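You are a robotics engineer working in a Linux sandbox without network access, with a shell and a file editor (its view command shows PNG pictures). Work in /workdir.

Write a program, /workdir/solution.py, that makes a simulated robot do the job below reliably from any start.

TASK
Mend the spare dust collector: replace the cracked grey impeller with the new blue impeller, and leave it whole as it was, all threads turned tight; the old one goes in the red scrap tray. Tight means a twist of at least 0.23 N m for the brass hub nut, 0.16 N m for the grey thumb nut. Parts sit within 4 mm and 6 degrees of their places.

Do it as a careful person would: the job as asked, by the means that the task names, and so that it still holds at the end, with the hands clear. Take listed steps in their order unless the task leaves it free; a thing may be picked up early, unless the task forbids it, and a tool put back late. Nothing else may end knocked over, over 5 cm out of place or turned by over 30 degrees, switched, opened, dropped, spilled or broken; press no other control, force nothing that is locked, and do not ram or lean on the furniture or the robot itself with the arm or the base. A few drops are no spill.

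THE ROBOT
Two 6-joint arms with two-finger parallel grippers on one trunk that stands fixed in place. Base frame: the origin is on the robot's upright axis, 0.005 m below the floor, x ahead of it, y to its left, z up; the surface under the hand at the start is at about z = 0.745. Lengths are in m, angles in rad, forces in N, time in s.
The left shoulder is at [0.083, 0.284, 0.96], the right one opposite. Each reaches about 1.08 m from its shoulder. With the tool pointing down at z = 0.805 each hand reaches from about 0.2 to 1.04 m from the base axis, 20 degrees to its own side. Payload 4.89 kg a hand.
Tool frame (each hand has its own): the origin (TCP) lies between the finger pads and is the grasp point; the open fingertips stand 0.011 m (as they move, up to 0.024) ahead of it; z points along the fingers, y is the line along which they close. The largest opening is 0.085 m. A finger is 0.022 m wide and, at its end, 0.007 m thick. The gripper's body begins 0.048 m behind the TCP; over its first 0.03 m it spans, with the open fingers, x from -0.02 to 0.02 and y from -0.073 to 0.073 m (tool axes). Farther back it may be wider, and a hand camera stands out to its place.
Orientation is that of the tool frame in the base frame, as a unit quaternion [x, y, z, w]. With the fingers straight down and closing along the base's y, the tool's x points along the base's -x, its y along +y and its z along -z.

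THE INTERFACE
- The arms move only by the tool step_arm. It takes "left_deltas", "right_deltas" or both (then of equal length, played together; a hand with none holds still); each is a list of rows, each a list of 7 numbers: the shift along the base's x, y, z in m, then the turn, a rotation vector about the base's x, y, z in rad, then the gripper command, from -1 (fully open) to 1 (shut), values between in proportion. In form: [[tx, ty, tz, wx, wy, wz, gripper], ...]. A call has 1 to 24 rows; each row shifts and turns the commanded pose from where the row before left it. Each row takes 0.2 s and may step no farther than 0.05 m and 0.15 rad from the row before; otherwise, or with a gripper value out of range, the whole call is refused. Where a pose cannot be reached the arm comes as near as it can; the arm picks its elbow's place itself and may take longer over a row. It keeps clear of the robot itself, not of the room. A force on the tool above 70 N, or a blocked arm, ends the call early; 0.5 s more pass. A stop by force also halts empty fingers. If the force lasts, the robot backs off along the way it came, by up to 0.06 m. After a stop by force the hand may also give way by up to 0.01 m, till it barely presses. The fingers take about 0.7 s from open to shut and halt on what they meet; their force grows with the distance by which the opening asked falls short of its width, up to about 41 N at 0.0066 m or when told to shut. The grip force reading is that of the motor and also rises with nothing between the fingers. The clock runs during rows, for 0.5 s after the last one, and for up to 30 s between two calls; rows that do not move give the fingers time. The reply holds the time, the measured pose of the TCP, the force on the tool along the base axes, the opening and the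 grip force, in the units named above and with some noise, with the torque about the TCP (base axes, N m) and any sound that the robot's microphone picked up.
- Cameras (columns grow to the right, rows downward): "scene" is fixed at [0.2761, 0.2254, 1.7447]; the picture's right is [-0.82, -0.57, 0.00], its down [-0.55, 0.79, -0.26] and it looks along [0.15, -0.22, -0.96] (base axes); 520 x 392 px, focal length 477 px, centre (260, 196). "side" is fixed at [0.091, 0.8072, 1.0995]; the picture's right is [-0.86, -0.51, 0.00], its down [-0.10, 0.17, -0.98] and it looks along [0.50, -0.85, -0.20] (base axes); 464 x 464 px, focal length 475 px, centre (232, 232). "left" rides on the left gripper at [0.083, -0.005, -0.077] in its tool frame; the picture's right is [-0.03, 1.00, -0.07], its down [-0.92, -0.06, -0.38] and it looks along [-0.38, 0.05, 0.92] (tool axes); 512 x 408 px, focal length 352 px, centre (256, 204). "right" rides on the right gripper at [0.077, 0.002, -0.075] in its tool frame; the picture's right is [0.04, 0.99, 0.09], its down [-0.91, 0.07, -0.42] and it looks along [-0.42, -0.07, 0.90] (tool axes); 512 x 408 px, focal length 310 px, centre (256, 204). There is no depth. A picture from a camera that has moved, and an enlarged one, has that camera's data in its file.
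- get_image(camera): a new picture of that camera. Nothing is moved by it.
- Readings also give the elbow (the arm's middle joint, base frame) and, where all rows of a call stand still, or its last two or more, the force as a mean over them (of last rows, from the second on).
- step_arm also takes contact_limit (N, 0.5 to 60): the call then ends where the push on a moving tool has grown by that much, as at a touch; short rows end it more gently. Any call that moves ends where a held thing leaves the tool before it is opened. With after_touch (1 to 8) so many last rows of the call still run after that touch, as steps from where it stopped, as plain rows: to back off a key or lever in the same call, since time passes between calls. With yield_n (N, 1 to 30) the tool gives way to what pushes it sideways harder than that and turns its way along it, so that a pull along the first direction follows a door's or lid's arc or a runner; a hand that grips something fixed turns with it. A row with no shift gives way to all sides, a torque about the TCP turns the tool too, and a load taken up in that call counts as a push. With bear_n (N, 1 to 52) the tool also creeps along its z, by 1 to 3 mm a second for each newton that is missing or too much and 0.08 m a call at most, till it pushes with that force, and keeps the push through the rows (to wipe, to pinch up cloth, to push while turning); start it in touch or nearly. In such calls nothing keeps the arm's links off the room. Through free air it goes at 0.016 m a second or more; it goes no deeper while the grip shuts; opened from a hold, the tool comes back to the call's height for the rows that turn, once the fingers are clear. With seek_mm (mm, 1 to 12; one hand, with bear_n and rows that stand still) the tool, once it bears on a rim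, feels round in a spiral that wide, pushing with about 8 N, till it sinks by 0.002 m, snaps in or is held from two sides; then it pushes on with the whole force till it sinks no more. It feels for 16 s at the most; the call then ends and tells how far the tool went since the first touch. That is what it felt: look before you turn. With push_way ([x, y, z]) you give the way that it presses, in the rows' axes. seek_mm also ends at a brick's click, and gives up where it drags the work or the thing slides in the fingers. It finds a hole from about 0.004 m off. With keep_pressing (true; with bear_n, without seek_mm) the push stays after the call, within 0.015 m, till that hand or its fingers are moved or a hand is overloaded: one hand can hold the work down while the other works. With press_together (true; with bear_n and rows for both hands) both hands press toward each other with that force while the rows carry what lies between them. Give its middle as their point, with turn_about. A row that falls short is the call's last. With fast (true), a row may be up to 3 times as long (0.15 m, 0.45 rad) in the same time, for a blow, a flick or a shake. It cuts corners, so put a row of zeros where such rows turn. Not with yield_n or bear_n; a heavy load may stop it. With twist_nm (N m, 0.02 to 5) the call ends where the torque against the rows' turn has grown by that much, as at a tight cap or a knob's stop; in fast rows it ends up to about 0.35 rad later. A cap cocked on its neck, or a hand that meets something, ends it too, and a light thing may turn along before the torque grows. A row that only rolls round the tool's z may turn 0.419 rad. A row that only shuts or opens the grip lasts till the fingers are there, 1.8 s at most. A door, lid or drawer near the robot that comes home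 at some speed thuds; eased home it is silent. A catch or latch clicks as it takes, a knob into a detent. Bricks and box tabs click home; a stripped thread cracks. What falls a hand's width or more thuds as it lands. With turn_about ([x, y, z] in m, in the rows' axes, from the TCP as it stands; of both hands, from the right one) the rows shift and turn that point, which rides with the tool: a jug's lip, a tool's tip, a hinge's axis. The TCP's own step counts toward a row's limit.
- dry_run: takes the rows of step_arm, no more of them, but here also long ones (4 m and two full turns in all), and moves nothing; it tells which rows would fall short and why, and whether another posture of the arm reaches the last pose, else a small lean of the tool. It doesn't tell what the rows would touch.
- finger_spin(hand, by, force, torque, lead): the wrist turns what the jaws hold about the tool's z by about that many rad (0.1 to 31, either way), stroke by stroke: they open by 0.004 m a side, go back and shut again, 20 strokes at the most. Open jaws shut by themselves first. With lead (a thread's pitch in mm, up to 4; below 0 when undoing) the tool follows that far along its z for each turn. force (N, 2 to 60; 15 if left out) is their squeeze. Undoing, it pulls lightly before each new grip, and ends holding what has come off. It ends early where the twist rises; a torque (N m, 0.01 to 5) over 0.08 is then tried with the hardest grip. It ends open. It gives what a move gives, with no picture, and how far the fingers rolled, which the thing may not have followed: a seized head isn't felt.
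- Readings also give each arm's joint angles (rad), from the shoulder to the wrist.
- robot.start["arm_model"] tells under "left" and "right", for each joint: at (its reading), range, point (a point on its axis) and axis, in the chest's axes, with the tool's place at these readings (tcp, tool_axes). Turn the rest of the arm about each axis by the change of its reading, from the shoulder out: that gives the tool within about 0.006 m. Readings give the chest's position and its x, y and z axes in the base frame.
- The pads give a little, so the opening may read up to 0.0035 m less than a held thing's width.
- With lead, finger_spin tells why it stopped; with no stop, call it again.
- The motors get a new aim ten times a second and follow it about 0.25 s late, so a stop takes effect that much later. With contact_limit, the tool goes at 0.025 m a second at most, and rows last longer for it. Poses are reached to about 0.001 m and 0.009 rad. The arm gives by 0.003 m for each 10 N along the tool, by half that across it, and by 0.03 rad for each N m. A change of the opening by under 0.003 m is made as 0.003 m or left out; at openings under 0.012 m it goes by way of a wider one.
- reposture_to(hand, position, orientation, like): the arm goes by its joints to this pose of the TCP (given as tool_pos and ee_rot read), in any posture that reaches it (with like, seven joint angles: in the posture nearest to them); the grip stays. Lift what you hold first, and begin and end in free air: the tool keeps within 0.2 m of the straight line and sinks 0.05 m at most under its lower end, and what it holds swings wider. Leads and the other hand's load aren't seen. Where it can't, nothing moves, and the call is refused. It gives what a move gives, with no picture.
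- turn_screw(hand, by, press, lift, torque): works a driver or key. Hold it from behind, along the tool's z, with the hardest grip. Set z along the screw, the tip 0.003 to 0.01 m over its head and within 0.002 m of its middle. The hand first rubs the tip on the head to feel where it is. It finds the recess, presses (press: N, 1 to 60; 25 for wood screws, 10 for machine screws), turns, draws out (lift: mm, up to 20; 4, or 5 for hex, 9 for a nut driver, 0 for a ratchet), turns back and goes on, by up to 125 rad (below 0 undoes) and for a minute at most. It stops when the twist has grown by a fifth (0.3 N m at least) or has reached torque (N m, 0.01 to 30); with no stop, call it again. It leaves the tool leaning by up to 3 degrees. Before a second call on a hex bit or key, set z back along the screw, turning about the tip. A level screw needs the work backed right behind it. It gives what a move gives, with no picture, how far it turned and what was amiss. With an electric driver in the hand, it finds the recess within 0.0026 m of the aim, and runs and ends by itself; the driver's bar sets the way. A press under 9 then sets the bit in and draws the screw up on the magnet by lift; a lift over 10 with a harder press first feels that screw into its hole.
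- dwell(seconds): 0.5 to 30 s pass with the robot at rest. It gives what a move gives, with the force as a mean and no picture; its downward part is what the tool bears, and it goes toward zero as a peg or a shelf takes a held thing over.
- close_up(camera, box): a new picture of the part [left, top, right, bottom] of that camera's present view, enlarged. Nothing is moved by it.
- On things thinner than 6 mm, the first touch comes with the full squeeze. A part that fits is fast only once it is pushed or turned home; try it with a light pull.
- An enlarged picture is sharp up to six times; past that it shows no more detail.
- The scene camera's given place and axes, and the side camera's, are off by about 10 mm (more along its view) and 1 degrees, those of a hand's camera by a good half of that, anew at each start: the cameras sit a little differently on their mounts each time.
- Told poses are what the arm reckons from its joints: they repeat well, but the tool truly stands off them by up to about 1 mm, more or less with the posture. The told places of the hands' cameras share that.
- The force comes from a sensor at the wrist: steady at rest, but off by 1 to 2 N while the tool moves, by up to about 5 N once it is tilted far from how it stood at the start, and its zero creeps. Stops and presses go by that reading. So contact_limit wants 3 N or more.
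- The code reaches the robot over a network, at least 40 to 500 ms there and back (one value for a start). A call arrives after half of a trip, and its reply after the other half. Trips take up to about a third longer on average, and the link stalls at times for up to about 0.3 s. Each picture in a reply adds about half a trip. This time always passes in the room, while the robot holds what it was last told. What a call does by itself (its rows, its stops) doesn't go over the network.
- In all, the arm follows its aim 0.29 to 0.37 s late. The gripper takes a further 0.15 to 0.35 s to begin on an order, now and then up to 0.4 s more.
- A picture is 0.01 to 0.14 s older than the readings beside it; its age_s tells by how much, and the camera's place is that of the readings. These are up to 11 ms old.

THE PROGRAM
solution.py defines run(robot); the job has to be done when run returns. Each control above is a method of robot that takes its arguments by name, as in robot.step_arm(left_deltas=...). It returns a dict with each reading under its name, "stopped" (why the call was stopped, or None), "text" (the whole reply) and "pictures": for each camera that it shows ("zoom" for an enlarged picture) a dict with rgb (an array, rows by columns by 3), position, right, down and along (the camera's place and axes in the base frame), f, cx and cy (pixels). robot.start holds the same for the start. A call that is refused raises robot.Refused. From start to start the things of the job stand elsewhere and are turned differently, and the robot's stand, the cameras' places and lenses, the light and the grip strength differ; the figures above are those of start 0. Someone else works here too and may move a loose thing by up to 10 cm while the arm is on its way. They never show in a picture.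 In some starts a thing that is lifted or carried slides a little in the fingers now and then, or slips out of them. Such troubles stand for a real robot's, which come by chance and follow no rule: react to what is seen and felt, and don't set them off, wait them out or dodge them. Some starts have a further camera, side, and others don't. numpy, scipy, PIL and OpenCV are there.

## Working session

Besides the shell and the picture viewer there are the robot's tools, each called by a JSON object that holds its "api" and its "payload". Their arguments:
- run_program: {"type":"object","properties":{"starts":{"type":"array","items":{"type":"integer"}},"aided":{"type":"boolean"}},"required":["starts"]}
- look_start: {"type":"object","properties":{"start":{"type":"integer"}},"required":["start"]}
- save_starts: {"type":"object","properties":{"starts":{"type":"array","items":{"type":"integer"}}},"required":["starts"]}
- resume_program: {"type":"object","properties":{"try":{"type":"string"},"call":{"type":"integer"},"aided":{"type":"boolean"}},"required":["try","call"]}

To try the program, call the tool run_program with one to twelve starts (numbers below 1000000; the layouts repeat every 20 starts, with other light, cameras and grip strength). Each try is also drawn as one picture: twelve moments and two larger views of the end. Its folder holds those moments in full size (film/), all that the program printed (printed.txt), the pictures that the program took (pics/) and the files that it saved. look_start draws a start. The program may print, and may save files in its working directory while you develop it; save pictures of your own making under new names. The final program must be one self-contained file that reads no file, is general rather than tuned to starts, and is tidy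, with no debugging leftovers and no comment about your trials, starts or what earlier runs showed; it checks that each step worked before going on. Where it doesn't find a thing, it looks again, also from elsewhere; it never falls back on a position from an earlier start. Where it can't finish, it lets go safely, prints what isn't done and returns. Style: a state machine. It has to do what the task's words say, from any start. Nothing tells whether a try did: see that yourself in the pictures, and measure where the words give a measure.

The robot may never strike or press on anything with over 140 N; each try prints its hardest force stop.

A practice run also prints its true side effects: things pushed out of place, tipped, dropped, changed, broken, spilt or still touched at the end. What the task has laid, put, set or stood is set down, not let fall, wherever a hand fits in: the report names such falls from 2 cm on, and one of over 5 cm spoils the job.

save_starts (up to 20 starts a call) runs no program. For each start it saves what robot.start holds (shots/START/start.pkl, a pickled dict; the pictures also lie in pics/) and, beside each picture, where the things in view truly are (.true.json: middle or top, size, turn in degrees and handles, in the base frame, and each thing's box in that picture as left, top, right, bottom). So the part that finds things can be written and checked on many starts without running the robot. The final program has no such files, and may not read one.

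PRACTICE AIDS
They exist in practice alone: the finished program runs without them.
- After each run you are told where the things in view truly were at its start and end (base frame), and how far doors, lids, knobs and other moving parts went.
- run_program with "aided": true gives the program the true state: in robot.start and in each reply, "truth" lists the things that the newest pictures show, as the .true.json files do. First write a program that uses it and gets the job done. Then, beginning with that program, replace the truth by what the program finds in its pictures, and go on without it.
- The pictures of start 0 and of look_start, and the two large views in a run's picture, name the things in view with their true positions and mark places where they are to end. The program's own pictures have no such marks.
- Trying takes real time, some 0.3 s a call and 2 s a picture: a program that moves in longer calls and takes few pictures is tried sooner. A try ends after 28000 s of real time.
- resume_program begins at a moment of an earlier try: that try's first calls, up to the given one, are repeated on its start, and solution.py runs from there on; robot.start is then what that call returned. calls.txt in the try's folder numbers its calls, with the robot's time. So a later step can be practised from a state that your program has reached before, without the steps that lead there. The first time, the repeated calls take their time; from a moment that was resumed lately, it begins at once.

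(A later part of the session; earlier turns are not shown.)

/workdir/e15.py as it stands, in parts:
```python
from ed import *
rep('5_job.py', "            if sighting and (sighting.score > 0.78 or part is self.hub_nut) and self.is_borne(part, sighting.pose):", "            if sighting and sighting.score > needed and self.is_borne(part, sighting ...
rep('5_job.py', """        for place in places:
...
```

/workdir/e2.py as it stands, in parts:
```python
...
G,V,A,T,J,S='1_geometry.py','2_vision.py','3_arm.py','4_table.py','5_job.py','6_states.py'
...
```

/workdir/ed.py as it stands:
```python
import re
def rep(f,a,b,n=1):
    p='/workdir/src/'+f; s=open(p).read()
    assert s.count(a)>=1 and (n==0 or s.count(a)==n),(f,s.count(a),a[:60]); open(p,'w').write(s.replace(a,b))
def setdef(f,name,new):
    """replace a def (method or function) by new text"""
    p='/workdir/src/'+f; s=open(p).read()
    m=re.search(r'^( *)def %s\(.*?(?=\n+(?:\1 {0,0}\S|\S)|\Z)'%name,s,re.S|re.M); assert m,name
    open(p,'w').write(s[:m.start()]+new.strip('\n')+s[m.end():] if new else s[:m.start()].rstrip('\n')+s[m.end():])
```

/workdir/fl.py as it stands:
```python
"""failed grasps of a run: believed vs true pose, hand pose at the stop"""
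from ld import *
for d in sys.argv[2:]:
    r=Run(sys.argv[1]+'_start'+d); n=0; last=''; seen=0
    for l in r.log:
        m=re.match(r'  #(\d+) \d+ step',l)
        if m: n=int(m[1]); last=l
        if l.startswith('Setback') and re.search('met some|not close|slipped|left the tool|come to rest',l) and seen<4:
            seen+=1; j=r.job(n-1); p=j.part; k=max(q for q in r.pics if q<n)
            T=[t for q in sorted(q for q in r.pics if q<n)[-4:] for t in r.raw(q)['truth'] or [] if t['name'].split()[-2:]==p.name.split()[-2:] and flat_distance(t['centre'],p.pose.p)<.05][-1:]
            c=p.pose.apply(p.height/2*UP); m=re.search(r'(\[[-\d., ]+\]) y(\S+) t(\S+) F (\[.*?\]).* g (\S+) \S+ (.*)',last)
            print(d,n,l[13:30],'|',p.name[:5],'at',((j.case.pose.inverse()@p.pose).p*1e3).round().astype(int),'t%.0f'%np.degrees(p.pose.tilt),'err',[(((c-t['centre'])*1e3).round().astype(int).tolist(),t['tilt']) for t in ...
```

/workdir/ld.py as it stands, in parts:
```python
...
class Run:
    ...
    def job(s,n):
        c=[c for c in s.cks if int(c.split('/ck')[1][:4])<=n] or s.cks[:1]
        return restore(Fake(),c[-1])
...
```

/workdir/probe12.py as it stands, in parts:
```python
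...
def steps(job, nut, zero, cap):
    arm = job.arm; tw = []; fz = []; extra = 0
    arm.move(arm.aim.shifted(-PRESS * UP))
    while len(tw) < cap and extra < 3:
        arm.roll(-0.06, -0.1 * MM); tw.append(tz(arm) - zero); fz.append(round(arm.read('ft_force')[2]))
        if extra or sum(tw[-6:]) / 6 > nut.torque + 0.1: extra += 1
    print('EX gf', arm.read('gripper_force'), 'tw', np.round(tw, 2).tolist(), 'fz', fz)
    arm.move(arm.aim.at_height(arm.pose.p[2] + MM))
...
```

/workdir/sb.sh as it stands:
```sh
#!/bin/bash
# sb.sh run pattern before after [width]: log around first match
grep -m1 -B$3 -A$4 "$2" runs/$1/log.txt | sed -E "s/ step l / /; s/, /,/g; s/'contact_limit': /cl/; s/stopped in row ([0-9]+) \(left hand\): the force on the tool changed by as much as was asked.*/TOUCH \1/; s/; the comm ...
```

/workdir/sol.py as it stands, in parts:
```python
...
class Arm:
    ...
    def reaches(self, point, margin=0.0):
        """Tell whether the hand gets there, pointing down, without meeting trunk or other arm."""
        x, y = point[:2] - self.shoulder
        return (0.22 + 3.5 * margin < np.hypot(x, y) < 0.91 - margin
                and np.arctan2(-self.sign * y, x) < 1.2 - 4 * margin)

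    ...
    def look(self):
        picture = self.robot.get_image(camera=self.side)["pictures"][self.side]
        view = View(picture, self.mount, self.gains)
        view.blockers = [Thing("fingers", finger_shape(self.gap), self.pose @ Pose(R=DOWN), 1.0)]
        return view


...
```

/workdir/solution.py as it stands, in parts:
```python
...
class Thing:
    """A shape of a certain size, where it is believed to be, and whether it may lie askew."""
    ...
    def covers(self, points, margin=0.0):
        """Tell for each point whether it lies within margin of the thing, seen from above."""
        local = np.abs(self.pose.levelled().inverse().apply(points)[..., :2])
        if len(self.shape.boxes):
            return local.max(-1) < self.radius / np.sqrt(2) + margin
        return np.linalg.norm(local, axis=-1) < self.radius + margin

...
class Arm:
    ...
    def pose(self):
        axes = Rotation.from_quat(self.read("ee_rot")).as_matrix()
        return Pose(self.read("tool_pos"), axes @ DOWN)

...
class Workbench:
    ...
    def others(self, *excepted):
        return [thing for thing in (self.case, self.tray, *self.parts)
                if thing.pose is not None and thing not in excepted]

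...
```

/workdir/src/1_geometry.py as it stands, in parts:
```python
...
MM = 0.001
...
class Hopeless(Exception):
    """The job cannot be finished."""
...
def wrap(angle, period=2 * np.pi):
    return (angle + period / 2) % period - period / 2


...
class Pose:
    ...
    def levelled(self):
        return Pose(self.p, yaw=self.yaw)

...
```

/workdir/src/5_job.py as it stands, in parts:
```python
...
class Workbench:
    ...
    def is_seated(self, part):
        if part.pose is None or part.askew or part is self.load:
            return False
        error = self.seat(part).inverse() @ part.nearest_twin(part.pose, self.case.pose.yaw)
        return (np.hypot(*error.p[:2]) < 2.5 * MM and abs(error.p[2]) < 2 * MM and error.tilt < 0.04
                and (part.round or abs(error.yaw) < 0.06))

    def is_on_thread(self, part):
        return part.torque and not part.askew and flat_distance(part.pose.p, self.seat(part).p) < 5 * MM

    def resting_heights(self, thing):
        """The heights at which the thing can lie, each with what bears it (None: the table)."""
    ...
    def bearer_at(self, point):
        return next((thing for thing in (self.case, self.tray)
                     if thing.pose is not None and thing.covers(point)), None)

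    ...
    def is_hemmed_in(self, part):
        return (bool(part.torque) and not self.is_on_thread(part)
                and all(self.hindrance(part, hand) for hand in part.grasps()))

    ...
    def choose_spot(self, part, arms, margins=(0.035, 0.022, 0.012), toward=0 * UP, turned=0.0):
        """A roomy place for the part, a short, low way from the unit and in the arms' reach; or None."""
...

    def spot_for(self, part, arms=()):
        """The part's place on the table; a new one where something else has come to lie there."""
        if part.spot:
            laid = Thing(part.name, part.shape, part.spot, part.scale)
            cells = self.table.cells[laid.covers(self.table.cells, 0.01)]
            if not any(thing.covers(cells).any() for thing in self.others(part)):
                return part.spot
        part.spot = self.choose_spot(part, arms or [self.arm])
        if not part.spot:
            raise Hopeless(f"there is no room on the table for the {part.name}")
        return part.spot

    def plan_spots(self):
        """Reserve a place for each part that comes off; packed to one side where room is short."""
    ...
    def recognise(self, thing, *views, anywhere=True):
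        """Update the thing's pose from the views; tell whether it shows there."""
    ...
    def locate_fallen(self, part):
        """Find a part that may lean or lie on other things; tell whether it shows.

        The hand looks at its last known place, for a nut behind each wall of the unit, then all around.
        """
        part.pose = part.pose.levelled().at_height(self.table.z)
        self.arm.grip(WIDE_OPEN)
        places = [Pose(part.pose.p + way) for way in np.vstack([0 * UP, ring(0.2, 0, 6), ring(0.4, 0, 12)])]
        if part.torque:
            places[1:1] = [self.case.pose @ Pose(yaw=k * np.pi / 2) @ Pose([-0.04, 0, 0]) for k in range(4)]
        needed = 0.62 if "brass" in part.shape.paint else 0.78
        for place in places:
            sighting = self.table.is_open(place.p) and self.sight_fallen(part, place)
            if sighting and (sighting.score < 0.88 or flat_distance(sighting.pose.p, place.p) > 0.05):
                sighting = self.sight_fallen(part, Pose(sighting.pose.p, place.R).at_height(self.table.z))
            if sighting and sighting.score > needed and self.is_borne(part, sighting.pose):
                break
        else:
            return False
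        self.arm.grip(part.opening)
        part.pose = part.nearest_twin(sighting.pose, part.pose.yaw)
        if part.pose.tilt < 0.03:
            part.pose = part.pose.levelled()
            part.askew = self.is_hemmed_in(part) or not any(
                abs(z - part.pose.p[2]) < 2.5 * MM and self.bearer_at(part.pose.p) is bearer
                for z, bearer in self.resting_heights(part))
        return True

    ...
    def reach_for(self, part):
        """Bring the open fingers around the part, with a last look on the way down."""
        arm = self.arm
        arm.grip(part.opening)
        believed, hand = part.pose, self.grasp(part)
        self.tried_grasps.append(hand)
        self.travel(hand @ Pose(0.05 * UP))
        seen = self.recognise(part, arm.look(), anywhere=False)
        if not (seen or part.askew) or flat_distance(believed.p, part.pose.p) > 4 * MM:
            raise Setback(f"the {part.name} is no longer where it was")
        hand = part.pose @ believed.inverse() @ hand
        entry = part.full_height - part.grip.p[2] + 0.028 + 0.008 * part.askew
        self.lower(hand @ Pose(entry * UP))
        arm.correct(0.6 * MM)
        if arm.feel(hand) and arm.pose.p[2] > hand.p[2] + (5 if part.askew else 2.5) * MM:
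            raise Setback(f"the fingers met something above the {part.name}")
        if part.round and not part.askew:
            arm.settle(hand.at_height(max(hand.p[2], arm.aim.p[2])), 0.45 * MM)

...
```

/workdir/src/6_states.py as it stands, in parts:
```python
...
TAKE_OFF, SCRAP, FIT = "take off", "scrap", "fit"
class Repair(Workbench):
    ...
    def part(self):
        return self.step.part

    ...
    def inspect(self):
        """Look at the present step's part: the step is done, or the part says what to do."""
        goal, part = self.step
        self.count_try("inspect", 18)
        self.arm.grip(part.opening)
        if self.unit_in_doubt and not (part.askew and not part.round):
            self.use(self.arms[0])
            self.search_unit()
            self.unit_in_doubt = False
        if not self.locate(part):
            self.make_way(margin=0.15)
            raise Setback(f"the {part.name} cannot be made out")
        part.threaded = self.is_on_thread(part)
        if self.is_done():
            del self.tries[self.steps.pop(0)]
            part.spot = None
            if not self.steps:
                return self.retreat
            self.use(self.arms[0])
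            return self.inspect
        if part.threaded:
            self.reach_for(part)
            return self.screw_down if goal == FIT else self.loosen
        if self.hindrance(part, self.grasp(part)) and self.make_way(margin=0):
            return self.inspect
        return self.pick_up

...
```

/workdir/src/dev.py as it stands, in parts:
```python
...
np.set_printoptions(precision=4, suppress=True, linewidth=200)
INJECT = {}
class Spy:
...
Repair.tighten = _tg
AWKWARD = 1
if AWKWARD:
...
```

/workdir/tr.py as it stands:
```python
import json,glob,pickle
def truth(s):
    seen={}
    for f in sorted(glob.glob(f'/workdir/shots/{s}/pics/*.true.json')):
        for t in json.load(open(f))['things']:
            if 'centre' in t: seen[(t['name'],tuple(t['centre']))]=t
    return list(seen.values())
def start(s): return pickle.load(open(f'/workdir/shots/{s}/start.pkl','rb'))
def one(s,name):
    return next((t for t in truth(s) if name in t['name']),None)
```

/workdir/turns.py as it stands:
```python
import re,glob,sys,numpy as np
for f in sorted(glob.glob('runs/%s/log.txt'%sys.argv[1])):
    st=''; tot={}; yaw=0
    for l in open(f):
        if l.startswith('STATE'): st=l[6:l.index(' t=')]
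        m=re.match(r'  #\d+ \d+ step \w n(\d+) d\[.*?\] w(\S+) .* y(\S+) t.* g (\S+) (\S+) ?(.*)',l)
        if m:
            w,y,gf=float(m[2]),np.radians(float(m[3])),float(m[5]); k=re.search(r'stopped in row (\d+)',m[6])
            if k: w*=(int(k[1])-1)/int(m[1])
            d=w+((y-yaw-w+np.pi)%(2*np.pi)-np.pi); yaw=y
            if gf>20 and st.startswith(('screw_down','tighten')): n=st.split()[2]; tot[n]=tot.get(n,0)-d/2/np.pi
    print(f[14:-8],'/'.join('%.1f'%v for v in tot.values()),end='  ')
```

```bash
cd /workdir && cp v/solution_018.py solution.py; ./sb.sh 022_start166 'held thing left' 9 3 190 | grep -v '^ T\| fit' | cut -c1-190 | head -40; cat > t30.py <<'E'
from ld import *
r=Run(sys.argv[1]); j=r.job(int(sys.argv[2]) if sys.argv[2:] else 99999); T=j.table
im=np.zeros(T.bare.shape+(3,),np.uint8); im[T.bare]=(200,200,200)
for t in j.others(): im[t.covers(T.cells)]=(0,0,200)
for p in j.parts:
    if p.spot: m=Thing('',p.shape,p.spot,p.scale).covers(T.cells); im[m]=im[m]//2+np.array((0,120,0),np.uint8); print(p.name,p.spot.p,p.pose.p)
print([(t.name,t.pose.p.round(3).tolist()) for t in j.others()])
cv2.imwrite('v/m.png',cv2.resize(im[::-1,::-1],None,fx=5,fy=5,interpolation=0))
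E
python3 t30.py 022_start162
```

```text
 #293 pic left
 #294 594 n9 d[0.1,-0.1,-36.8] w-0.00 {cl5} [0.4963,0.2749,0.854] y20.4 t0.0 F [-0.5,0.3,0.8] T [-0.06,-0.08,0.0] g 0.0147 0.1 
 #295 595 n1 d[0.1,0.5,-0.1] w-0.00 [0.4962,0.276,0.8541] y20.4 t0.0 F [-0.5,0.3,0.5] T [-0.07,-0.07,-0.01] g 0.0147 0.0 
 #296 597 n4 d[0.0,0.0,-13.2] w-0.00 {cl3.0} [0.4963,0.2762,0.8404] y20.4 t0.1 F [-0.8,0.4,0.5] T [-0.09,-0.09,-0.01] g 0.0147 0.1 
 #297 599 n1 d[0.0,0.0,0.0] w0.00 [0.4963,0.2762,0.8404] y19.9 t0.1 F [-0.4,0.1,0.5] T [-0.04,-0.02,-0.02] g 0.0097 81.6 
 #298 600 n3 d[0.0,0.0,10.1] w0.00 {cl7} [0.496,0.276,0.8509] y19.9 t0.1 F [-0.4,0.0,-0.5] T [0.0,-0.06,-0.01] g 0.0097 82.2 
STATE lay_down take off filter t=600 call=298 cpu=57
 #299 601 n1 d[0.0,0.0,35.3] w0.00 [0.4963,0.2762,0.8866] y19.9 t0.1 F [-0.4,0.4,-0.1] T [-0.08,-0.06,-0.03] g 0.0097 81.6 
 #300 604 n7 d[-116.6,-254.9,0.0] w-0.01 [0.3792,0.0204,0.8865] y19.9 t0.1 F [-0.6,1.0,0.2] T [-0.14,-0.09,-0.01] g 0.0 65.0 heard: thud | stopped in row 7 (left hand): the held thing left t
Setback: the left arm was stopped: stopped in row 7 (left hand): the held thing left the tool
STATE recover take off filter t=604 call=300 cpu=57
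 #301 605 n1 d[0.0,0.0,0.0] w0.00 [0.3793,0.0205,0.8865] y19.9 t0.1 F [-0.6,1.1,0.0] T [-0.15,-0.1,-0.01] g 0.0141 0.1 
filter [ 0.4    -0.18    0.7331] [0.5169 0.1233 0.8075]
fan guard [0.5    0.56   0.7331] [0.5169 0.1233 0.799 ]
hub nut [ 0.68   -0.1     0.7331] [0.5169 0.1233 0.7766]
[('case', [0.517, 0.123, 0.733]), ('scrap tray', [0.601, -0.236, 0.733]), ('first thumb nut', [0.621, -0.049, 0.733]), ('second thumb nut', [0.53, 0.283, 0.733]), ('grille', [0.517, 0.123, 0.808]), ('filter', [0.517, 0.123, 0.807]), ('fan guard', [0.517, 0.123, 0.799]), ('hub nut', [0.517, 0.123, 0.777]), ('cracked impeller', [0.517, 0.123, 0.756]), ('blue impeller', [0.491, -0.044, 0.733])]
```

View /workdir/v/m.png

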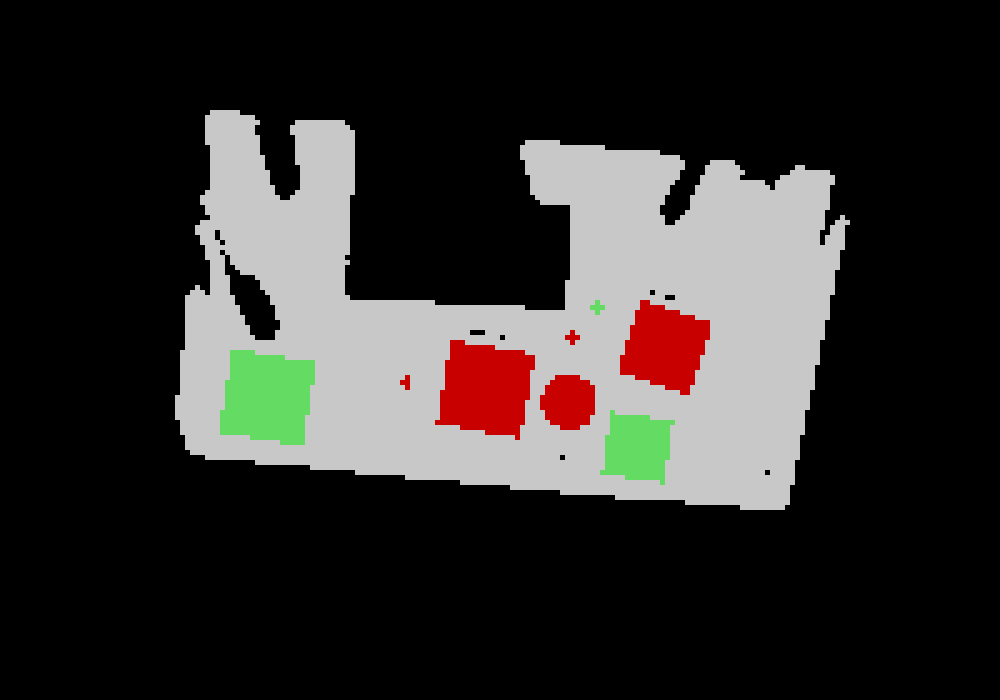

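```bash
cd /workdir && grep -a 'STATE\|Setb\|thud' runs/022_start166/log.txt | sed -n '20,50p' | cut -c1-150; grep -a ' T pleated' runs/022_start166/log.txt | tail -12; grep -a -c 'left the tool\|slipped' runs/01[4-8]*/printed.txt | grep -v ':0' | wc -l
```

```text
STATE inspect take off second thumb nut t=452 call=210 cpu=44
STATE pick_up take off second thumb nut t=504 call=246 cpu=55
STATE lay_down take off second thumb nut t=524 call=255 cpu=56
STATE inspect take off second thumb nut t=541 call=260 cpu=56
STATE inspect take off grille t=544 call=264 cpu=57
STATE pick_up take off grille t=553 call=270 cpu=57
STATE lay_down take off grille t=566 call=278 cpu=57
STATE inspect take off grille t=580 call=284 cpu=57
STATE inspect take off filter t=582 call=286 cpu=57
STATE pick_up take off filter t=589 call=291 cpu=57
STATE lay_down take off filter t=600 call=298 cpu=57
  #300 604 step l n7 d[-116.6, -254.9, 0.0] w-0.01  [0.3792, 0.0204, 0.8865] y19.9 t0.1 F [-0.6, 1.0, 0.2] T [-0.14, -0.09, -0.01] g 0.0 65.0 heard: t
Setback: the left arm was stopped: stopped in row 7 (left hand): the held thing left the tool; the commanded pose is now the measured one
STATE recover take off filter t=604 call=300 cpu=57
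STATE inspect take off filter t=608 call=302 cpu=57
STATE inspect take off fan guard t=636 call=317 cpu=68
STATE pick_up take off fan guard t=650 call=328 cpu=68
STATE lay_down take off fan guard t=664 call=336 cpu=69
STATE inspect take off fan guard t=679 call=342 cpu=69
STATE inspect take off hub nut t=680 call=344 cpu=69
STATE loosen take off hub nut t=696 call=354 cpu=69
STATE unscrew take off hub nut t=705 call=359 cpu=69
Setback: the left arm was stopped: stopped in row 9 (left hand): the held thing left the tool; the commanded pose is now the measured one
STATE recover take off hub nut t=785 call=389 cpu=69
STATE inspect take off hub nut t=790 call=391 cpu=69
STATE inspect take off cracked impeller t=841 call=419 cpu=89
STATE pick_up take off cracked impeller t=847 call=424 cpu=91
STATE lay_down take off cracked impeller t=865 call=433 cpu=92
STATE inspect take off cracked impeller t=879 call=439 cpu=92
STATE inspect take off hub nut t=881 call=441 cpu=92
STATE pick_up take off hub nut t=928 call=466 cpu=109
      T pleated filter cassette [0.498, 0.276, 0.817] -70.0 0 [0.808, 0.826]
      T pleated filter cassette [0.497, 0.276, 0.817] -69.0 0 [0.808, 0.826]
      T pleated filter cassette [0.497, 0.276, 0.817] -70.0 0 [0.808, 0.826]
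      T pleated filter cassette [0.379, 0.023, 0.742] -71.0 0 [0.733, 0.75]
11
```

```bash
cd /workdir && sed -i 's/seen<4/seen<3/' fl.py && python3 fl.py 022 163 164 165 166 168 171 173 2>&1 | cut -c1-200; grep -a ' T brass' runs/022_start167/log.txt | tail -2; grep -a 'AWKWARD (' runs/022_start167/log.txt; ./sb.sh 022_start168 'did not come to rest' 4 0 170 | cut -c1-170
```

```text
163 388 fingers met somet | hub n at [ 30 -96   0] t0 err [([1, 0, 1], 180)] hand [-9  9 42] -44.8 14.2 g 0.0328 hind 12 stop 5 (left hand): the force 
163 414 fingers met somet | hub n at [ 31 -96   0] t0 err [([0, 0, 1], 180)] hand [-6  7 41] 135.2 14.3 g 0.0333 hind 12 stop 5 (left hand): the force 
163 437 hand met somethin | hub n at [ 31 -96   0] t0 err [([0, 0, 1], 180)] hand [-18  30  85] -59.7 28.6 g 0.0333 hind 14 left hand out of reach, approached as fa
164 647 fingers met somet | hub n at [ 37 -63  23] t90 err [([-1, 0, 0], 90)] hand [ 0 26 27] 90.2 42.9 g 0.034 hind 29 stop 4 (left hand): the force 
164 680 hand met somethin | hub n at [ 36 -63  23] t90 err [([0, 1, 0], 90)] hand [-1 26 64] 92.2 14.5 g 0.0336 hind 41 stop 3 (left hand): the force 
164 713 hand met somethin | hub n at [ 36 -63  23] t90 err [([0, 1, 0], 90)] hand [ 0 26 64] -90.0 14.0 g 0.0345 hind 44 stop 3 (left hand): the force 
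165 767 hand met somethin | hub n at [54 44 23] t90 err [([0, 0, 0], 90)] hand [-2 19 70] 114.1 14.3 g 0.0344 hind 41 stop 14 (left hand): the force
165 798 hand met somethin | hub n at [53 44 23] t90 err [([0, 0, 0], 90)] hand [-13  44  63] 114.4 43.0 g 0.034 hind 46 stop 17 (left hand): the force
165 831 hand met somethin | hub n at [54 44 23] t90 err [([0, 0, 0], 90)] hand [ 5  6 68] -65.6 0.3 g 0.034 hind 48 stop 3 (left hand): the force 
166 300 left arm was stop | filte at [ 0  0 75] t0 err [] hand [-117 -255   78] 19.9 0.1 g 0.0 hind 0 heard: thud | stop 7 (left han
166 389 left arm was stop | hub n at [ 0  0 44] t0 err [([-1, 0, 0], 0)] hand [-30  36 107] 102.3 0.2 g 0.0 hind 0 stop 9 (left hand): the held t
166 762 fingers met somet | hub n at [-53  36  11] t0 err [([-1, 0, 0], 0)] hand [  1 -15  34] -89.7 28.8 g 0.0337 hind 10 stop 6 (left hand): the force 
168 238 first thumb nut d | first at [  1 114  21] t90 err [([0, -1, 9], 90)] hand [-275  -14   18] -132.5 28.5 g 0.0127 hind 0 stop 3 (left hand): the force 
168 242 first thumb nut d | first at [  1 114  21] t90 err [([0, -1, 9], 90)] hand [-257  -75   18] 167.8 28.6 g 0.0127 hind 0 stop 4 (left hand): the force 
168 249 first thumb nut d | first at [  1 114  21] t90 err [([0, -1, 9], 90)] hand [ -18 -296   18] 2.6 28.6 g 0.0127 hind 0 stop 3 (left hand): the force 
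171 653 fingers met somet | hub n at [47 55 12] t0 err [([0, 0, 0], 180)] hand [-14  -5  35] 15.2 28.6 g 0.0343 hind 24 stop 6 (left hand): the force 
171 677 hand met somethin | hub n at [47 56 12] t0 err [] hand [-25 -15  42] -150.0 43.0 g 0.034 hind 25 stop 7 (left hand): the force 
171 702 hand met somethin | hub n at [46 55 12] t0 err [([-1, 0, 0], 180)] hand [-18 -10  74] -150.3 14.4 g 0.0348 hind 30 stop 3 (left hand): the force 
173 228 fingers met somet | secon at [-114   89    0] t0 err [([-1, -1, 0], 0)] hand [ 1 10 45] -89.8 14.1 g 0.0349 hind 0 stop 4 (left hand): the force 
173 254 fingers met somet | secon at [-114   90    0] t0 err [([-1, 0, 0], 0)] hand [-5  9 44] -59.8 14.1 g 0.0349 hind 0 stop 4 (left hand): the force 
173 479 hand met somethin | hub n at [46 49 12] t0 err [([0, 0, 0], 180)] hand [-34  35  63] 135.1 42.7 g 0.0338 hind 18 stop 2 (left hand): the force 
AWKWARD ('take off', 'first thumb nut') [104. -20.   0.]
AWKWARD ('take off', 'second thumb nut') [-110.  -25.    0.]
AWKWARD ('take off', 'hub nut') [ 38. 113.   0.]
 #235 452 n18 d[-282.9,-21.5,0.0] w-2.48 [0.3135,0.1432,0.9012] y-132.5 t28.5 F [1.1,0.3,-0.5] T [-0.05,0.06,0.06] g 0.0127 88.5 
 #236 458 n24 d[0.0,0.0,-116.5] w0.00 {cl5} [0.3134,0.1436,0.7838] y-132.5 t28.5 F [1.4,0.4,0.0] T [-0.05,0.12,0.09] g 0.0127 89.0 
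 #237 459 n1 d[0.0,0.0,-4.9] w0.00 {cl5} [0.3137,0.1438,0.7789] y-132.5 t28.5 F [1.3,0.4,0.1] T [-0.07,0.11,0.08] g 0.0127 88.5 
 #238 460 n13 d[0.0,0.0,-24.0] w0.00 {cl3.0} [0.3132,0.1433,0.7777] y-132.5 t28.5 F [1.4,0.4,0.3] T [-0.11,0.13,0.08] g 0.0127 88.7 TOUCH 3
Setback: the first thumb nut did not come to rest where it should
```

```bash
cd /workdir && cat > e16.py <<'E'
from ed import *
rep('5_job.py', """            part.pose = part.pose.levelled()
            part.askew = self.is_hemmed_in(part) or not any(
                abs(z - part.pose.p[2]) < 2.5 * MM and self.bearer_at(part.pose.p) is bearer
                for z, bearer in self.resting_heights(part))
""", """            part.pose, part.askew = part.pose.levelled(), False
            part.askew = not (self.is_seated(part) or self.is_on_thread(part))
""")
rep('5_job.py', "        seen = self.recognise(part, arm.look(), anywhere=False)", "        seen = part.on_edge or self.recognise(part, arm.look(), anywhere=False)")
setdef('5_job.py', 'spot_for', '''
    def spot_for(self, part, arms=()):
        """The part's place on the table; a new one where that is taken or beyond these arms."""
        if part.spot and all(arm.reaches(part.spot.p) for arm in arms):
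            laid = Thing(part.name, part.shape, part.spot, part.scale)
            cells = self.table.cells[laid.covers(self.table.cells, 0.005)]
            if not any(thing.covers(cells).any() for thing in self.others(part)):
                return part.spot
        part.spot = self.choose_spot(part, arms or [self.arm])
        if not part.spot:
            raise Hopeless(f"there is no room on the table for the {part.name}")
        return part.spot
'''.replace("arm.reaches(part.spot.p)", "arm.reaches((part.spot @ part.grip).p)"))
E
python3 e16.py; grep -n "spot" src/6_states.py
```

```text
104:        self.plan_spots()
125:            part.spot = None
166:        self.place = (self.spot_for(part) if goal == TAKE_OFF
174:            self.place, deliver = self.spot_for(part, direct[:1] or self.arms), self.lay_down
203:            part.spot = None
321:                    self.in_hand, self.place = Pose(self.in_hand.p * UP), self.spot_for(nut)
390:            self.place = self.spot_for(part)
```

```bash
cd /workdir && cat > e17.py <<'E'
from ed import *
rep('6_states.py', """            del self.tries[self.steps.pop(0)]
            part.spot = None
""", """            del self.tries[self.steps.pop(0)]
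            if goal != TAKE_OFF:
                part.spot = None
""")
rep('5_job.py', """        part.spot = self.choose_spot(part, arms or [self.arm])
        if not part.spot:
            raise Hopeless(f"there is no room on the table for the {part.name}")
        return part.spot
""", """        for turned in (0, -wrap(self.case.pose.yaw, np.pi / 2)):
            part.spot = self.choose_spot(part, arms or [self.arm], turned=turned)
            if part.spot:
                return part.spot
        raise Hopeless(f"there is no room on the table for the {part.name}")
""")
rep('dev.py', "AWKWARD = 1", "AWKWARD = 0")
rep('dev.py', "INJECT = {}", "INJECT = {'': 0.3}")
E
python3 e17.py; ./build.sh dev
```

```text
(no output)
```

{"api": "run_program", "payload": {"starts": [174,175,176,177,178,179,180,181,182,183], "aided": true}}

```text
start 174: the program ran to its end; ended at 1491 s after 835 calls; force stops 0; side effects: none; picture: runs/023_start174/film.png
truly, at the start (base frame, m): spare dust collector case middle [0.547, 0.186, 0.791], turned -108.0 degrees; blue impeller middle [0.421, 0.019, 0.75], turned 178.0 degrees; fan guard middle [0.547, 0.186, 0.81], turned -108.0 degrees; pleated filter cassette middle [0.547, 0.186, 0.821], turned -108.0 degrees; padded grille middle [0.547, 0.186, 0.832], turned -108.0 degrees; grey thumb nut middle [0.57, 0.255, 0.839], turned -108.0 degrees; grey thumb nut middle [0.524, 0.118, 0.839], turned -108.0 degrees; red scrap tray top [0.471, -0.161, 0.743], turned 61.0 degrees; red scrap tray middle [0.471, -0.161, 0.753], turned -119.0 degrees; dusting brush middle [0.83, 0.463, 0.8], turned 76.0 degrees; leaflet middle [0.832, 0.11, 0.882], turned -88.0 degrees
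truly, at the end (base frame, m): spare dust collector case middle [0.546, 0.186, 0.791], turned -109.0 degrees; blue impeller middle [0.545, 0.189, 0.772], turned 107.0 degrees; fan guard middle [0.546, 0.187, 0.81], turned -109.0 degrees; pleated filter cassette middle [0.545, 0.187, 0.821], turned -109.0 degrees; padded grille middle [0.546, 0.187, 0.832], turned -108.0 degrees; grey thumb nut middle [0.569, 0.255, 0.839], turned 72.0 degrees; grey thumb nut middle [0.523, 0.118, 0.839], turned 93.0 degrees; cracked grey impeller middle [0.471, -0.163, 0.753], turned -83.0 degrees; red scrap tray top [0.471, -0.161, 0.743], turned 61.0 degrees
rows must be a list of 1 to 24 entries
INJECTED DROP take off grille
INJECTED DROP fit blue impeller
INJECTED DROP fit fan guard
The dust collector is mended.

start 175: the program ran to its end; ended at 3341 s after 1465 calls; force stops 0; side effects: none; picture: runs/023_start175/film.png
truly, at the start (base frame, m): spare dust collector case middle [0.833, 0.167, 0.791], turned -158.0 degrees; blue impeller middle [0.745, -0.153, 0.747], turned 53.0 degrees; fan guard middle [0.833, 0.167, 0.812], turned -158.0 degrees; pleated filter cassette middle [0.833, 0.167, 0.823], turned -158.0 degrees; padded grille middle [0.833, 0.167, 0.834], turned -158.0 degrees; grey thumb nut middle [0.904, 0.196, 0.842], turned -158.0 degrees; grey thumb nut middle [0.762, 0.137, 0.842], turned -158.0 degrees; red scrap tray top [0.903, -0.157, 0.741], turned 90.0 degrees
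truly, at the end (base frame, m): spare dust collector case middle [0.832, 0.167, 0.791], turned -157.0 degrees; blue impeller middle [0.745, -0.153, 0.747], turned 53.0 degrees; fan guard middle [0.832, 0.167, 0.812], turned -157.0 degrees; pleated filter cassette middle [0.832, 0.167, 0.823], turned -157.0 degrees; padded grille middle [0.729, 0.427, 0.751], turned -152.0 degrees; grey thumb nut middle [0.691, 0.11, 0.743], turned -130.0 degrees; grey thumb nut middle [0.68, 0.169, 0.743], turned -118.0 degrees; red scrap tray top [0.903, -0.157, 0.741], turned 90.0 degrees
INJECTED DROP take off second thumb nut
INJECTED DROP take off grille
grille cannot be made out
grille cannot be made out
grille cannot be made out
grille cannot be made out
grille cannot be made out
grille cannot be made out
grille cannot be made out
grille cannot be made out
grille cannot be made out
grille cannot be made out
Giving up: too many tries to take off the grille

start 176: the program ran to its end; ended at 2030 s after 1201 calls; force stops 0; side effects: none; picture: runs/023_start176/film.png
truly, at the start (base frame, m): spare dust collector case middle [0.542, 0.013, 0.792], turned -82.0 degrees; blue impeller middle [0.359, -0.132, 0.748], turned -111.0 degrees; fan guard middle [0.542, 0.013, 0.813], turned -82.0 degrees; pleated filter cassette middle [0.542, 0.013, 0.824], turned -82.0 degrees; padded grille middle [0.542, 0.013, 0.836], turned -82.0 degrees; grey thumb nut middle [0.531, 0.09, 0.843], turned -82.0 degrees; grey thumb nut middle [0.552, -0.063, 0.843], turned -82.0 degrees; red scrap tray top [0.551, -0.28, 0.741], turned 97.0 degrees; bag of cotton pads middle [0.707, -0.548, 0.837], turned 69.0 degrees; red scrap tray middle [0.551, -0.28, 0.751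], turned -83.0 degrees; bag of cotton pads middle [0.843, 0.285, 0.837], turned -85.0 degrees; leaflet middle [0.797, -0.138, 0.88], turned -89.0 degrees
truly, at the end (base frame, m): spare dust collector case middle [0.54, 0.016, 0.792], turned -83.0 degrees; blue impeller middle [0.54, 0.014, 0.772], turned -83.0 degrees; fan guard middle [0.541, 0.016, 0.813], turned -82.0 degrees; pleated filter cassette middle [0.539, 0.016, 0.824], turned -82.0 degrees; padded grille middle [0.541, 0.017, 0.836], turned -83.0 degrees; grey thumb nut middle [0.53, 0.093, 0.843], turned 130.0 degrees; grey thumb nut middle [0.55, -0.061, 0.843], turned 164.0 degrees; cracked grey impeller middle [0.549, -0.283, 0.752], turned -137.0 degrees; red scrap tray top [0.551, -0.28, 0.741], turned 97.0 degrees
rows must be a list of 1 to 24 entries
rows must be a list of 1 to 24 entries
right arm was stopped: INJECTED DROP take off filter
fan guard slipped out of the fingers
right arm was stopped: INJECTED DROP take off hub nut
hub nut cannot be made out
right arm was stopped: INJECTED DROP fit hub nut
right arm was stopped: INJECTED DROP fit grille
right arm was stopped: INJECTED DROP fit second thumb nut
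The dust collector is mended.

start 177: the program ran to its end; ended at 1865 s after 1053 calls; force stops 0; side effects: none; picture: runs/023_start177/film.png
truly, at the start (base frame, m): spare dust collector case middle [0.476, 0.141, 0.786], turned -62.0 degrees; blue impeller middle [0.408, -0.091, 0.742], turned -137.0 degrees; fan guard middle [0.476, 0.141, 0.807], turned -62.0 degrees; pleated filter cassette middle [0.476, 0.141, 0.818], turned -62.0 degrees; padded grille middle [0.476, 0.141, 0.83], turned -62.0 degrees; grey thumb nut middle [0.44, 0.209, 0.837], turned -62.0 degrees; grey thumb nut middle [0.512, 0.073, 0.837], turned -62.0 degrees; red scrap tray top [0.665, -0.184, 0.735], turned 86.0 degrees; bag of cotton pads middle [0.505, 0.495, 0.831], turned 50.0 degrees; leaflet middle [0.744, 0.19, 0.865], turned -81.0 degrees; red scrap tray middle [0.665, -0.184, 0.745], turned -94.0 degrees
truly, at the end (base frame, m): spare dust collector case middle [0.476, 0.141, 0.786], turned -62.0 degrees; blue impeller middle [0.474, 0.138, 0.766], turned -135.0 degrees; fan guard middle [0.477, 0.141, 0.807], turned -62.0 degrees; pleated filter cassette middle [0.477, 0.141, 0.818], turned -62.0 degrees; padded grille middle [0.477, 0.142, 0.83], turned -62.0 degrees; grey thumb nut middle [0.441, 0.209, 0.838], turned 101.0 degrees; grey thumb nut middle [0.512, 0.073, 0.837], turned 26.0 degrees; cracked grey impeller middle [0.662, -0.183, 0.746], turned 157.0 degrees; red scrap tray top [0.665, -0.184, 0.735], turned 86.0 degrees; bag of cotton pads middle [0.505, 0.495, 0.831], turned 50.0 degrees
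INJECTED DROP take off grille
INJECTED DROP take off fan guard
INJECTED DROP scrap cracked impeller
INJECTED DROP fit hub nut
INJECTED DROP fit fan guard
INJECTED DROP fit filter
The dust collector is mended.

start 178: the program ran to its end; ended at 1534 s after 843 calls; force stops 0; side effects: none; picture: runs/023_start178/film.png
truly, at the start (base frame, m): spare dust collector case middle [0.423, 0.149, 0.788], turned -59.0 degrees; blue impeller middle [0.382, -0.114, 0.744], turned 84.0 degrees; fan guard middle [0.423, 0.149, 0.809], turned -59.0 degrees; pleated filter cassette middle [0.423, 0.149, 0.82], turned -59.0 degrees; padded grille middle [0.423, 0.149, 0.832], turned -59.0 degrees; grey thumb nut middle [0.383, 0.214, 0.839], turned -59.0 degrees; grey thumb nut middle [0.463, 0.083, 0.839], turned -59.0 degrees; red scrap tray top [0.57, -0.147, 0.737], turned 107.0 degrees; dusting brush middle [0.565, 0.3, 0.794], turned 57.0 degrees; red scrap tray middle [0.57, -0.147, 0.748], turned -73.0 degrees; leaflet middle [0.81, 0.162, 0.875], turned -82.0 degrees
truly, at the end (base frame, m): spare dust collector case middle [0.422, 0.15, 0.788], turned -59.0 degrees; blue impeller middle [0.422, 0.152, 0.768], turned 85.0 degrees; fan guard middle [0.421, 0.15, 0.809], turned -59.0 degrees; pleated filter cassette middle [0.421, 0.152, 0.82], turned -60.0 degrees; padded grille middle [0.422, 0.151, 0.832], turned -60.0 degrees; grey thumb nut middle [0.383, 0.216, 0.839], turned 23.0 degrees; grey thumb nut middle [0.461, 0.084, 0.839], turned -1.0 degrees; cracked grey impeller middle [0.568, -0.151, 0.748], turned -128.0 degrees; red scrap tray top [0.57, -0.147, 0.737], turned 107.0 degrees
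INJECTED DROP take off grille
INJECTED DROP scrap cracked impeller
blue impeller is no longer where it was
INJECTED DROP fit grille
The dust collector is mended.

start 179: the program ran to its end; ended at 2658 s after 1325 calls; force stops 0; side effects: none; picture: runs/023_start179/film.png
truly, at the start (base frame, m): spare dust collector case middle [0.466, 0.298, 0.801], turned -93.0 degrees; blue impeller middle [0.328, -0.006, 0.757], turned 37.0 degrees; fan guard middle [0.466, 0.298, 0.822], turned -93.0 degrees; pleated filter cassette middle [0.466, 0.298, 0.833], turned -93.0 degrees; padded grille middle [0.466, 0.298, 0.845], turned -93.0 degrees; grey thumb nut middle [0.47, 0.376, 0.852], turned -93.0 degrees; grey thumb nut middle [0.461, 0.221, 0.852], turned -93.0 degrees; red scrap tray top [0.531, -0.086, 0.75], turned 100.0 degrees; red scrap tray middle [0.531, -0.086, 0.76], turned -80.0 degrees
truly, at the end (base frame, m): spare dust collector case middle [0.455, 0.292, 0.801], turned -76.0 degrees; blue impeller middle [0.458, 0.292, 0.78], turned -4.0 degrees; fan guard middle [0.456, 0.291, 0.822], turned -76.0 degrees; pleated filter cassette middle [0.455, 0.292, 0.833], turned -76.0 degrees; padded grille middle [0.456, 0.292, 0.845], turned -76.0 degrees; grey thumb nut middle [0.436, 0.367, 0.852], turned -39.0 degrees; grey thumb nut middle [0.474, 0.217, 0.852], turned -8.0 degrees; cracked grey impeller middle [0.533, -0.089, 0.761], turned -62.0 degrees; red scrap tray top [0.532, -0.089, 0.75], turned 101.0 degrees
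INJECTED DROP take off first thumb nut
rows must be a list of 1 to 24 entries
INJECTED DROP take off grille
INJECTED DROP take off fan guard
INJECTED DROP take off hub nut
hub nut does not come loose
hub nut does not come loose
INJECTED DROP fit filter
INJECTED DROP fit grille
INJECTED DROP fit second thumb nut
The dust collector is mended.

start 180: the program ran to its end; ended at 1459 s after 787 calls; force stops 0; side effects: none; picture: runs/023_start180/film.png
truly, at the start (base frame, m): spare dust collector case middle [0.53, 0.168, 0.797], turned -41.0 degrees; blue impeller middle [0.35, -0.072, 0.755], turned 127.0 degrees; fan guard middle [0.53, 0.168, 0.817], turned -41.0 degrees; pleated filter cassette middle [0.53, 0.168, 0.828], turned -41.0 degrees; padded grille middle [0.53, 0.168, 0.839], turned -41.0 degrees; grey thumb nut middle [0.475, 0.216, 0.845], turned -41.0 degrees; grey thumb nut middle [0.585, 0.12, 0.845], turned -41.0 degrees; red scrap tray top [0.491, -0.174, 0.749], turned 61.0 degrees; red scrap tray middle [0.491, -0.174, 0.761], turned -119.0 degrees; leaflet middle [0.79, -0.033, 0.885], turned -92.0 degrees
truly, at the end (base frame, m): spare dust collector case middle [0.53, 0.17, 0.797], turned -41.0 degrees; blue impeller middle [0.529, 0.173, 0.778], turned 102.0 degrees; fan guard middle [0.53, 0.17, 0.817], turned -41.0 degrees; pleated filter cassette middle [0.529, 0.171, 0.828], turned -41.0 degrees; padded grille middle [0.53, 0.17, 0.839], turned -42.0 degrees; grey thumb nut middle [0.475, 0.218, 0.845], turned -97.0 degrees; grey thumb nut middle [0.584, 0.122, 0.845], turned -114.0 degrees; cracked grey impeller middle [0.493, -0.173, 0.76], turned -11.0 degrees; red scrap tray top [0.491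, -0.174, 0.749], turned 61.0 degrees
INJECTED DROP take off second thumb nut
blue impeller is no longer where it was
INJECTED DROP fit first thumb nut
The dust collector is mended.

start 181: the program ran to its end; ended at 1303 s after 717 calls; force stops 0; side effects: none; picture: runs/023_start181/film.png
truly, at the start (base frame, m): spare dust collector case middle [0.436, 0.116, 0.799], turned -94.0 degrees; blue impeller middle [0.46, -0.198, 0.757], turned -105.0 degrees; fan guard middle [0.436, 0.116, 0.82], turned -94.0 degrees; pleated filter cassette middle [0.436, 0.116, 0.831], turned -94.0 degrees; padded grille middle [0.436, 0.116, 0.842], turned -94.0 degrees; grey thumb nut middle [0.442, 0.191, 0.849], turned -94.0 degrees; grey thumb nut middle [0.431, 0.041, 0.849], turned -94.0 degrees; red scrap tray top [0.62, -0.216, 0.75], turned 90.0 degrees; red scrap tray middle [0.62, -0.216, 0.762], turned -90.0 degrees; polish remover bottle middle [0.855, -0.193, 0.814], turned 66.0 degrees; bag of cotton pads middle [0.922, 0.463, 0.846], turned -98.0 degrees; leaflet middle [0.752, 0.139, 0.883], turned -74.0 degrees
truly, at the end (base frame, m): spare dust collector case middle [0.436, 0.117, 0.799], turned -95.0 degrees; blue impeller middle [0.435, 0.114, 0.78], turned -95.0 degrees; fan guard middle [0.437, 0.118, 0.82], turned -95.0 degrees; pleated filter cassette middle [0.436, 0.117, 0.831], turned -94.0 degrees; padded grille middle [0.435, 0.117, 0.842], turned -95.0 degrees; grey thumb nut middle [0.442, 0.192, 0.849], turned -12.0 degrees; grey thumb nut middle [0.429, 0.042, 0.849], turned 1.0 degrees; cracked grey impeller middle [0.62, -0.219, 0.761], turned -73.0 degrees; red scrap tray top [0.62, -0.216, 0.75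], turned 90.0 degrees
INJECTED DROP take off hub nut
second thumb nut is no longer where it was
The dust collector is mended.

start 182: the program ran to its end; ended at 4072 s after 2152 calls; force stops 0; side effects: none; picture: runs/023_start182/film.png
truly, at the start (base frame, m): spare dust collector case middle [0.518, 0.125, 0.785], turned -99.0 degrees; blue impeller middle [0.493, -0.042, 0.743], turned 65.0 degrees; fan guard middle [0.518, 0.125, 0.805], turned -99.0 degrees; pleated filter cassette middle [0.518, 0.125, 0.816], turned -99.0 degrees; padded grille middle [0.518, 0.125, 0.827], turned -99.0 degrees; grey thumb nut middle [0.53, 0.198, 0.834], turned -99.0 degrees; grey thumb nut middle [0.506, 0.052, 0.834], turned -99.0 degrees; red scrap tray top [0.603, -0.236, 0.737], turned 72.0 degrees; small spray bottle middle [0.663, 0.571, 0.845], turned -168.0 degrees; leaflet middle [0.787, 0.178, 0.87], turned -93.0 degrees; red scrap tray middle [0.603, -0.236, 0.747], turned -108.0 degrees; polish remover bottle middle [0.924, 0.522, 0.801], turned -21.0 degrees
truly, at the end (base frame, m): spare dust collector case middle [0.515, 0.124, 0.785], turned -40.0 degrees; blue impeller middle [0.516, 0.095, 0.766], turned -65.0 degrees; fan guard middle [0.501, 0.561, 0.739], turned -99.0 degrees; pleated filter cassette middle [0.401, -0.18, 0.741], turned -99.0 degrees; padded grille middle [0.539, 0.34, 0.752], turned -99.0 degrees; brass hub nut middle [0.669, -0.1, 0.738], turned -69.0 degrees; grey thumb nut middle [0.626, -0.042, 0.739], turned -129.0 degrees; grey thumb nut middle [0.385, 0.144, 0.739], turned -98.0 degrees; cracked grey impeller middle [0.602, -0.239, 0.747], turned -144.0 degrees; red scrap tray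 top [0.604, -0.236, 0.737], turned 72.0 degrees
INJECTED DROP take off second thumb nut
INJECTED DROP take off hub nut
INJECTED DROP scrap cracked impeller
INJECTED DROP fit blue impeller
blue impeller cannot be made out
blue impeller cannot be made out
blue impeller cannot be made out
blue impeller cannot be made out
blue impeller cannot be made out
blue impeller cannot be made out
blue impeller cannot be made out
blue impeller cannot be made out
blue impeller cannot be made out
blue impeller cannot be made out
Giving up: too many tries to fit the blue impeller

start 183: the program ran to its end; ended at 3586 s after 2017 calls; force stops 0; side effects: none; picture: runs/023_start183/film.png
truly, at the start (base frame, m): spare dust collector case middle [0.477, 0.14, 0.79], turned -131.0 degrees; blue impeller middle [0.367, -0.085, 0.748], turned -42.0 degrees; fan guard middle [0.477, 0.14, 0.81], turned -131.0 degrees; pleated filter cassette middle [0.477, 0.14, 0.821], turned -131.0 degrees; padded grille middle [0.477, 0.14, 0.832], turned -131.0 degrees; grey thumb nut middle [0.525, 0.196, 0.838], turned -131.0 degrees; grey thumb nut middle [0.429, 0.085, 0.838], turned -131.0 degrees; red scrap tray top [0.54, -0.189, 0.742], turned 94.0 degrees; leaflet middle [0.759, 0.069, 0.874], turned -89.0 degrees; bag of cotton pads middle [0.566, 0.427, 0.838], turned 168.0 degrees; red scrap tray middle [0.54, -0.189, 0.754], turned -86.0 degrees; dusting brush middle [0.799, 0.404, 0.798], turned -46.0 degrees
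truly, at the end (base frame, m): spare dust collector case middle [0.476, 0.142, 0.79], turned -131.0 degrees; blue impeller middle [0.477, 0.139, 0.771], turned -60.0 degrees; fan guard middle [0.477, 0.141, 0.81], turned -131.0 degrees; pleated filter cassette middle [0.309, 0.251, 0.746], turned -129.0 degrees; padded grille middle [0.409, 0.381, 0.757], turned -131.0 degrees; brass hub nut middle [0.476, 0.142, 0.787], turned -77.0 degrees; grey thumb nut middle [0.569, 0.291, 0.744], turned -162.0 degrees; grey thumb nut middle [0.33, 0.03, 0.744], turned -145.0 degrees; cracked grey impeller middle [0.538, -0.19, 0.752], turned -139.0 degrees; red scrap tray top [0.54, -0.189, 0.742], turned 94.0 degrees; polish remover bottle middle [0.477, -0.474, 0.806], turned -23.0 degrees
rows must be a list of 1 to 24 entries
rows must be a list of 1 to 24 entries
INJECTED DROP take off filter
INJECTED DROP fit hub nut
INJECTED DROP fit filter
filter cannot be made out
filter cannot be made out
filter cannot be made out
filter cannot be made out
filter cannot be made out
filter cannot be made out
filter cannot be made out
filter cannot be made out
filter cannot be made out
filter cannot be made out
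Giving up: too many tries to fit the filter
```

```bash
cd /workdir && cp v/solution_018.py solution.py; for s in "175 take off grille" "183 fit filter" "182 fit blue"; do set -- $s; echo == $s; awk "/Setback.*INJECTED DROP $2 $3 ?$4/{f=1} f" runs/023_start$1/log.txt | grep -a "dof6\| pic \|Setb" | awk '/Setb/{n++} n<2' | awk '/ pic /{next} {k=$0; sub(/.*#/,"",k); sub(/ .*/,"",k); if(k!=last&&prev)print best; s=$0; sub(/.*sup /,"",s); s=s+0; if(k!=last||s>bs){bs=s;best=$0}; last=k; prev=1}' | head -9 | cut -c1-150; done
```

```text
== 175 take off grille
== 183 fit filter
== 182 fit blue
Setback: the left arm was stopped: INJECTED DROP fit blue impeller
    fit blue impeller #501 dof6 [0.5154 0.0992 0.7645] yaw 3.5 tilt 30.1 sc 1.006 sup 0.77 paint 0.94 share 0.94 moved [ 2.6  1.  -8.5]
    fit blue impeller #510 dof6 [0.5147 0.0995 0.7659] yaw 3.6 tilt 30.4 sc 1.006 sup 0.76 paint 1.00 share 0.96 moved [  6.9  -1.9 -27.1]
    fit blue impeller #520 dof6 [0.5168 0.1006 0.7536] yaw 10.9 tilt 28.9 sc 1.006 sup 0.56 paint 0.81 share 0.84 moved [ -3.2  -8.9 -19.4]
    fit blue impeller #529 dof6 [0.5308 0.0914 0.7374] yaw 64.1 tilt 29.0 sc 1.006 sup 0.73 paint 1.00 share 0.58 moved [ 3.4 -0.3  4.4]
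    fit blue impeller #540 dof6 [0.5115 0.0992 0.768 ] yaw 3.8 tilt 30.8 sc 1.006 sup 0.76 paint 0.94 share 0.86 moved [ 30.8   0.9 -25. ]
    fit blue impeller #550 dof6 [0.5152 0.0992 0.7654] yaw 3.6 tilt 30.3 sc 1.006 sup 0.76 paint 1.00 share 0.96 moved [-3.7 -0.5 12.3]
    fit blue impeller #559 dof6 [0.5188 0.1028 0.7592] yaw 2.5 tilt 34.7 sc 1.006 sup 0.88 paint 0.94 share 0.76 moved [ 13.1  17.7 -13.9]
    fit blue impeller #569 dof6 [0.5155 0.0995 0.7647] yaw 3.5 tilt 30.9 sc 1.006 sup 0.77 paint 1.00 share 0.99 moved [  7.2  -2.2 -28.3]
```

```bash
cd /workdir && python3 turns.py 'runs/023_start1[78][29]' 2>&1 | head -30 | cut -c1-200
```

```text
(no output)
```

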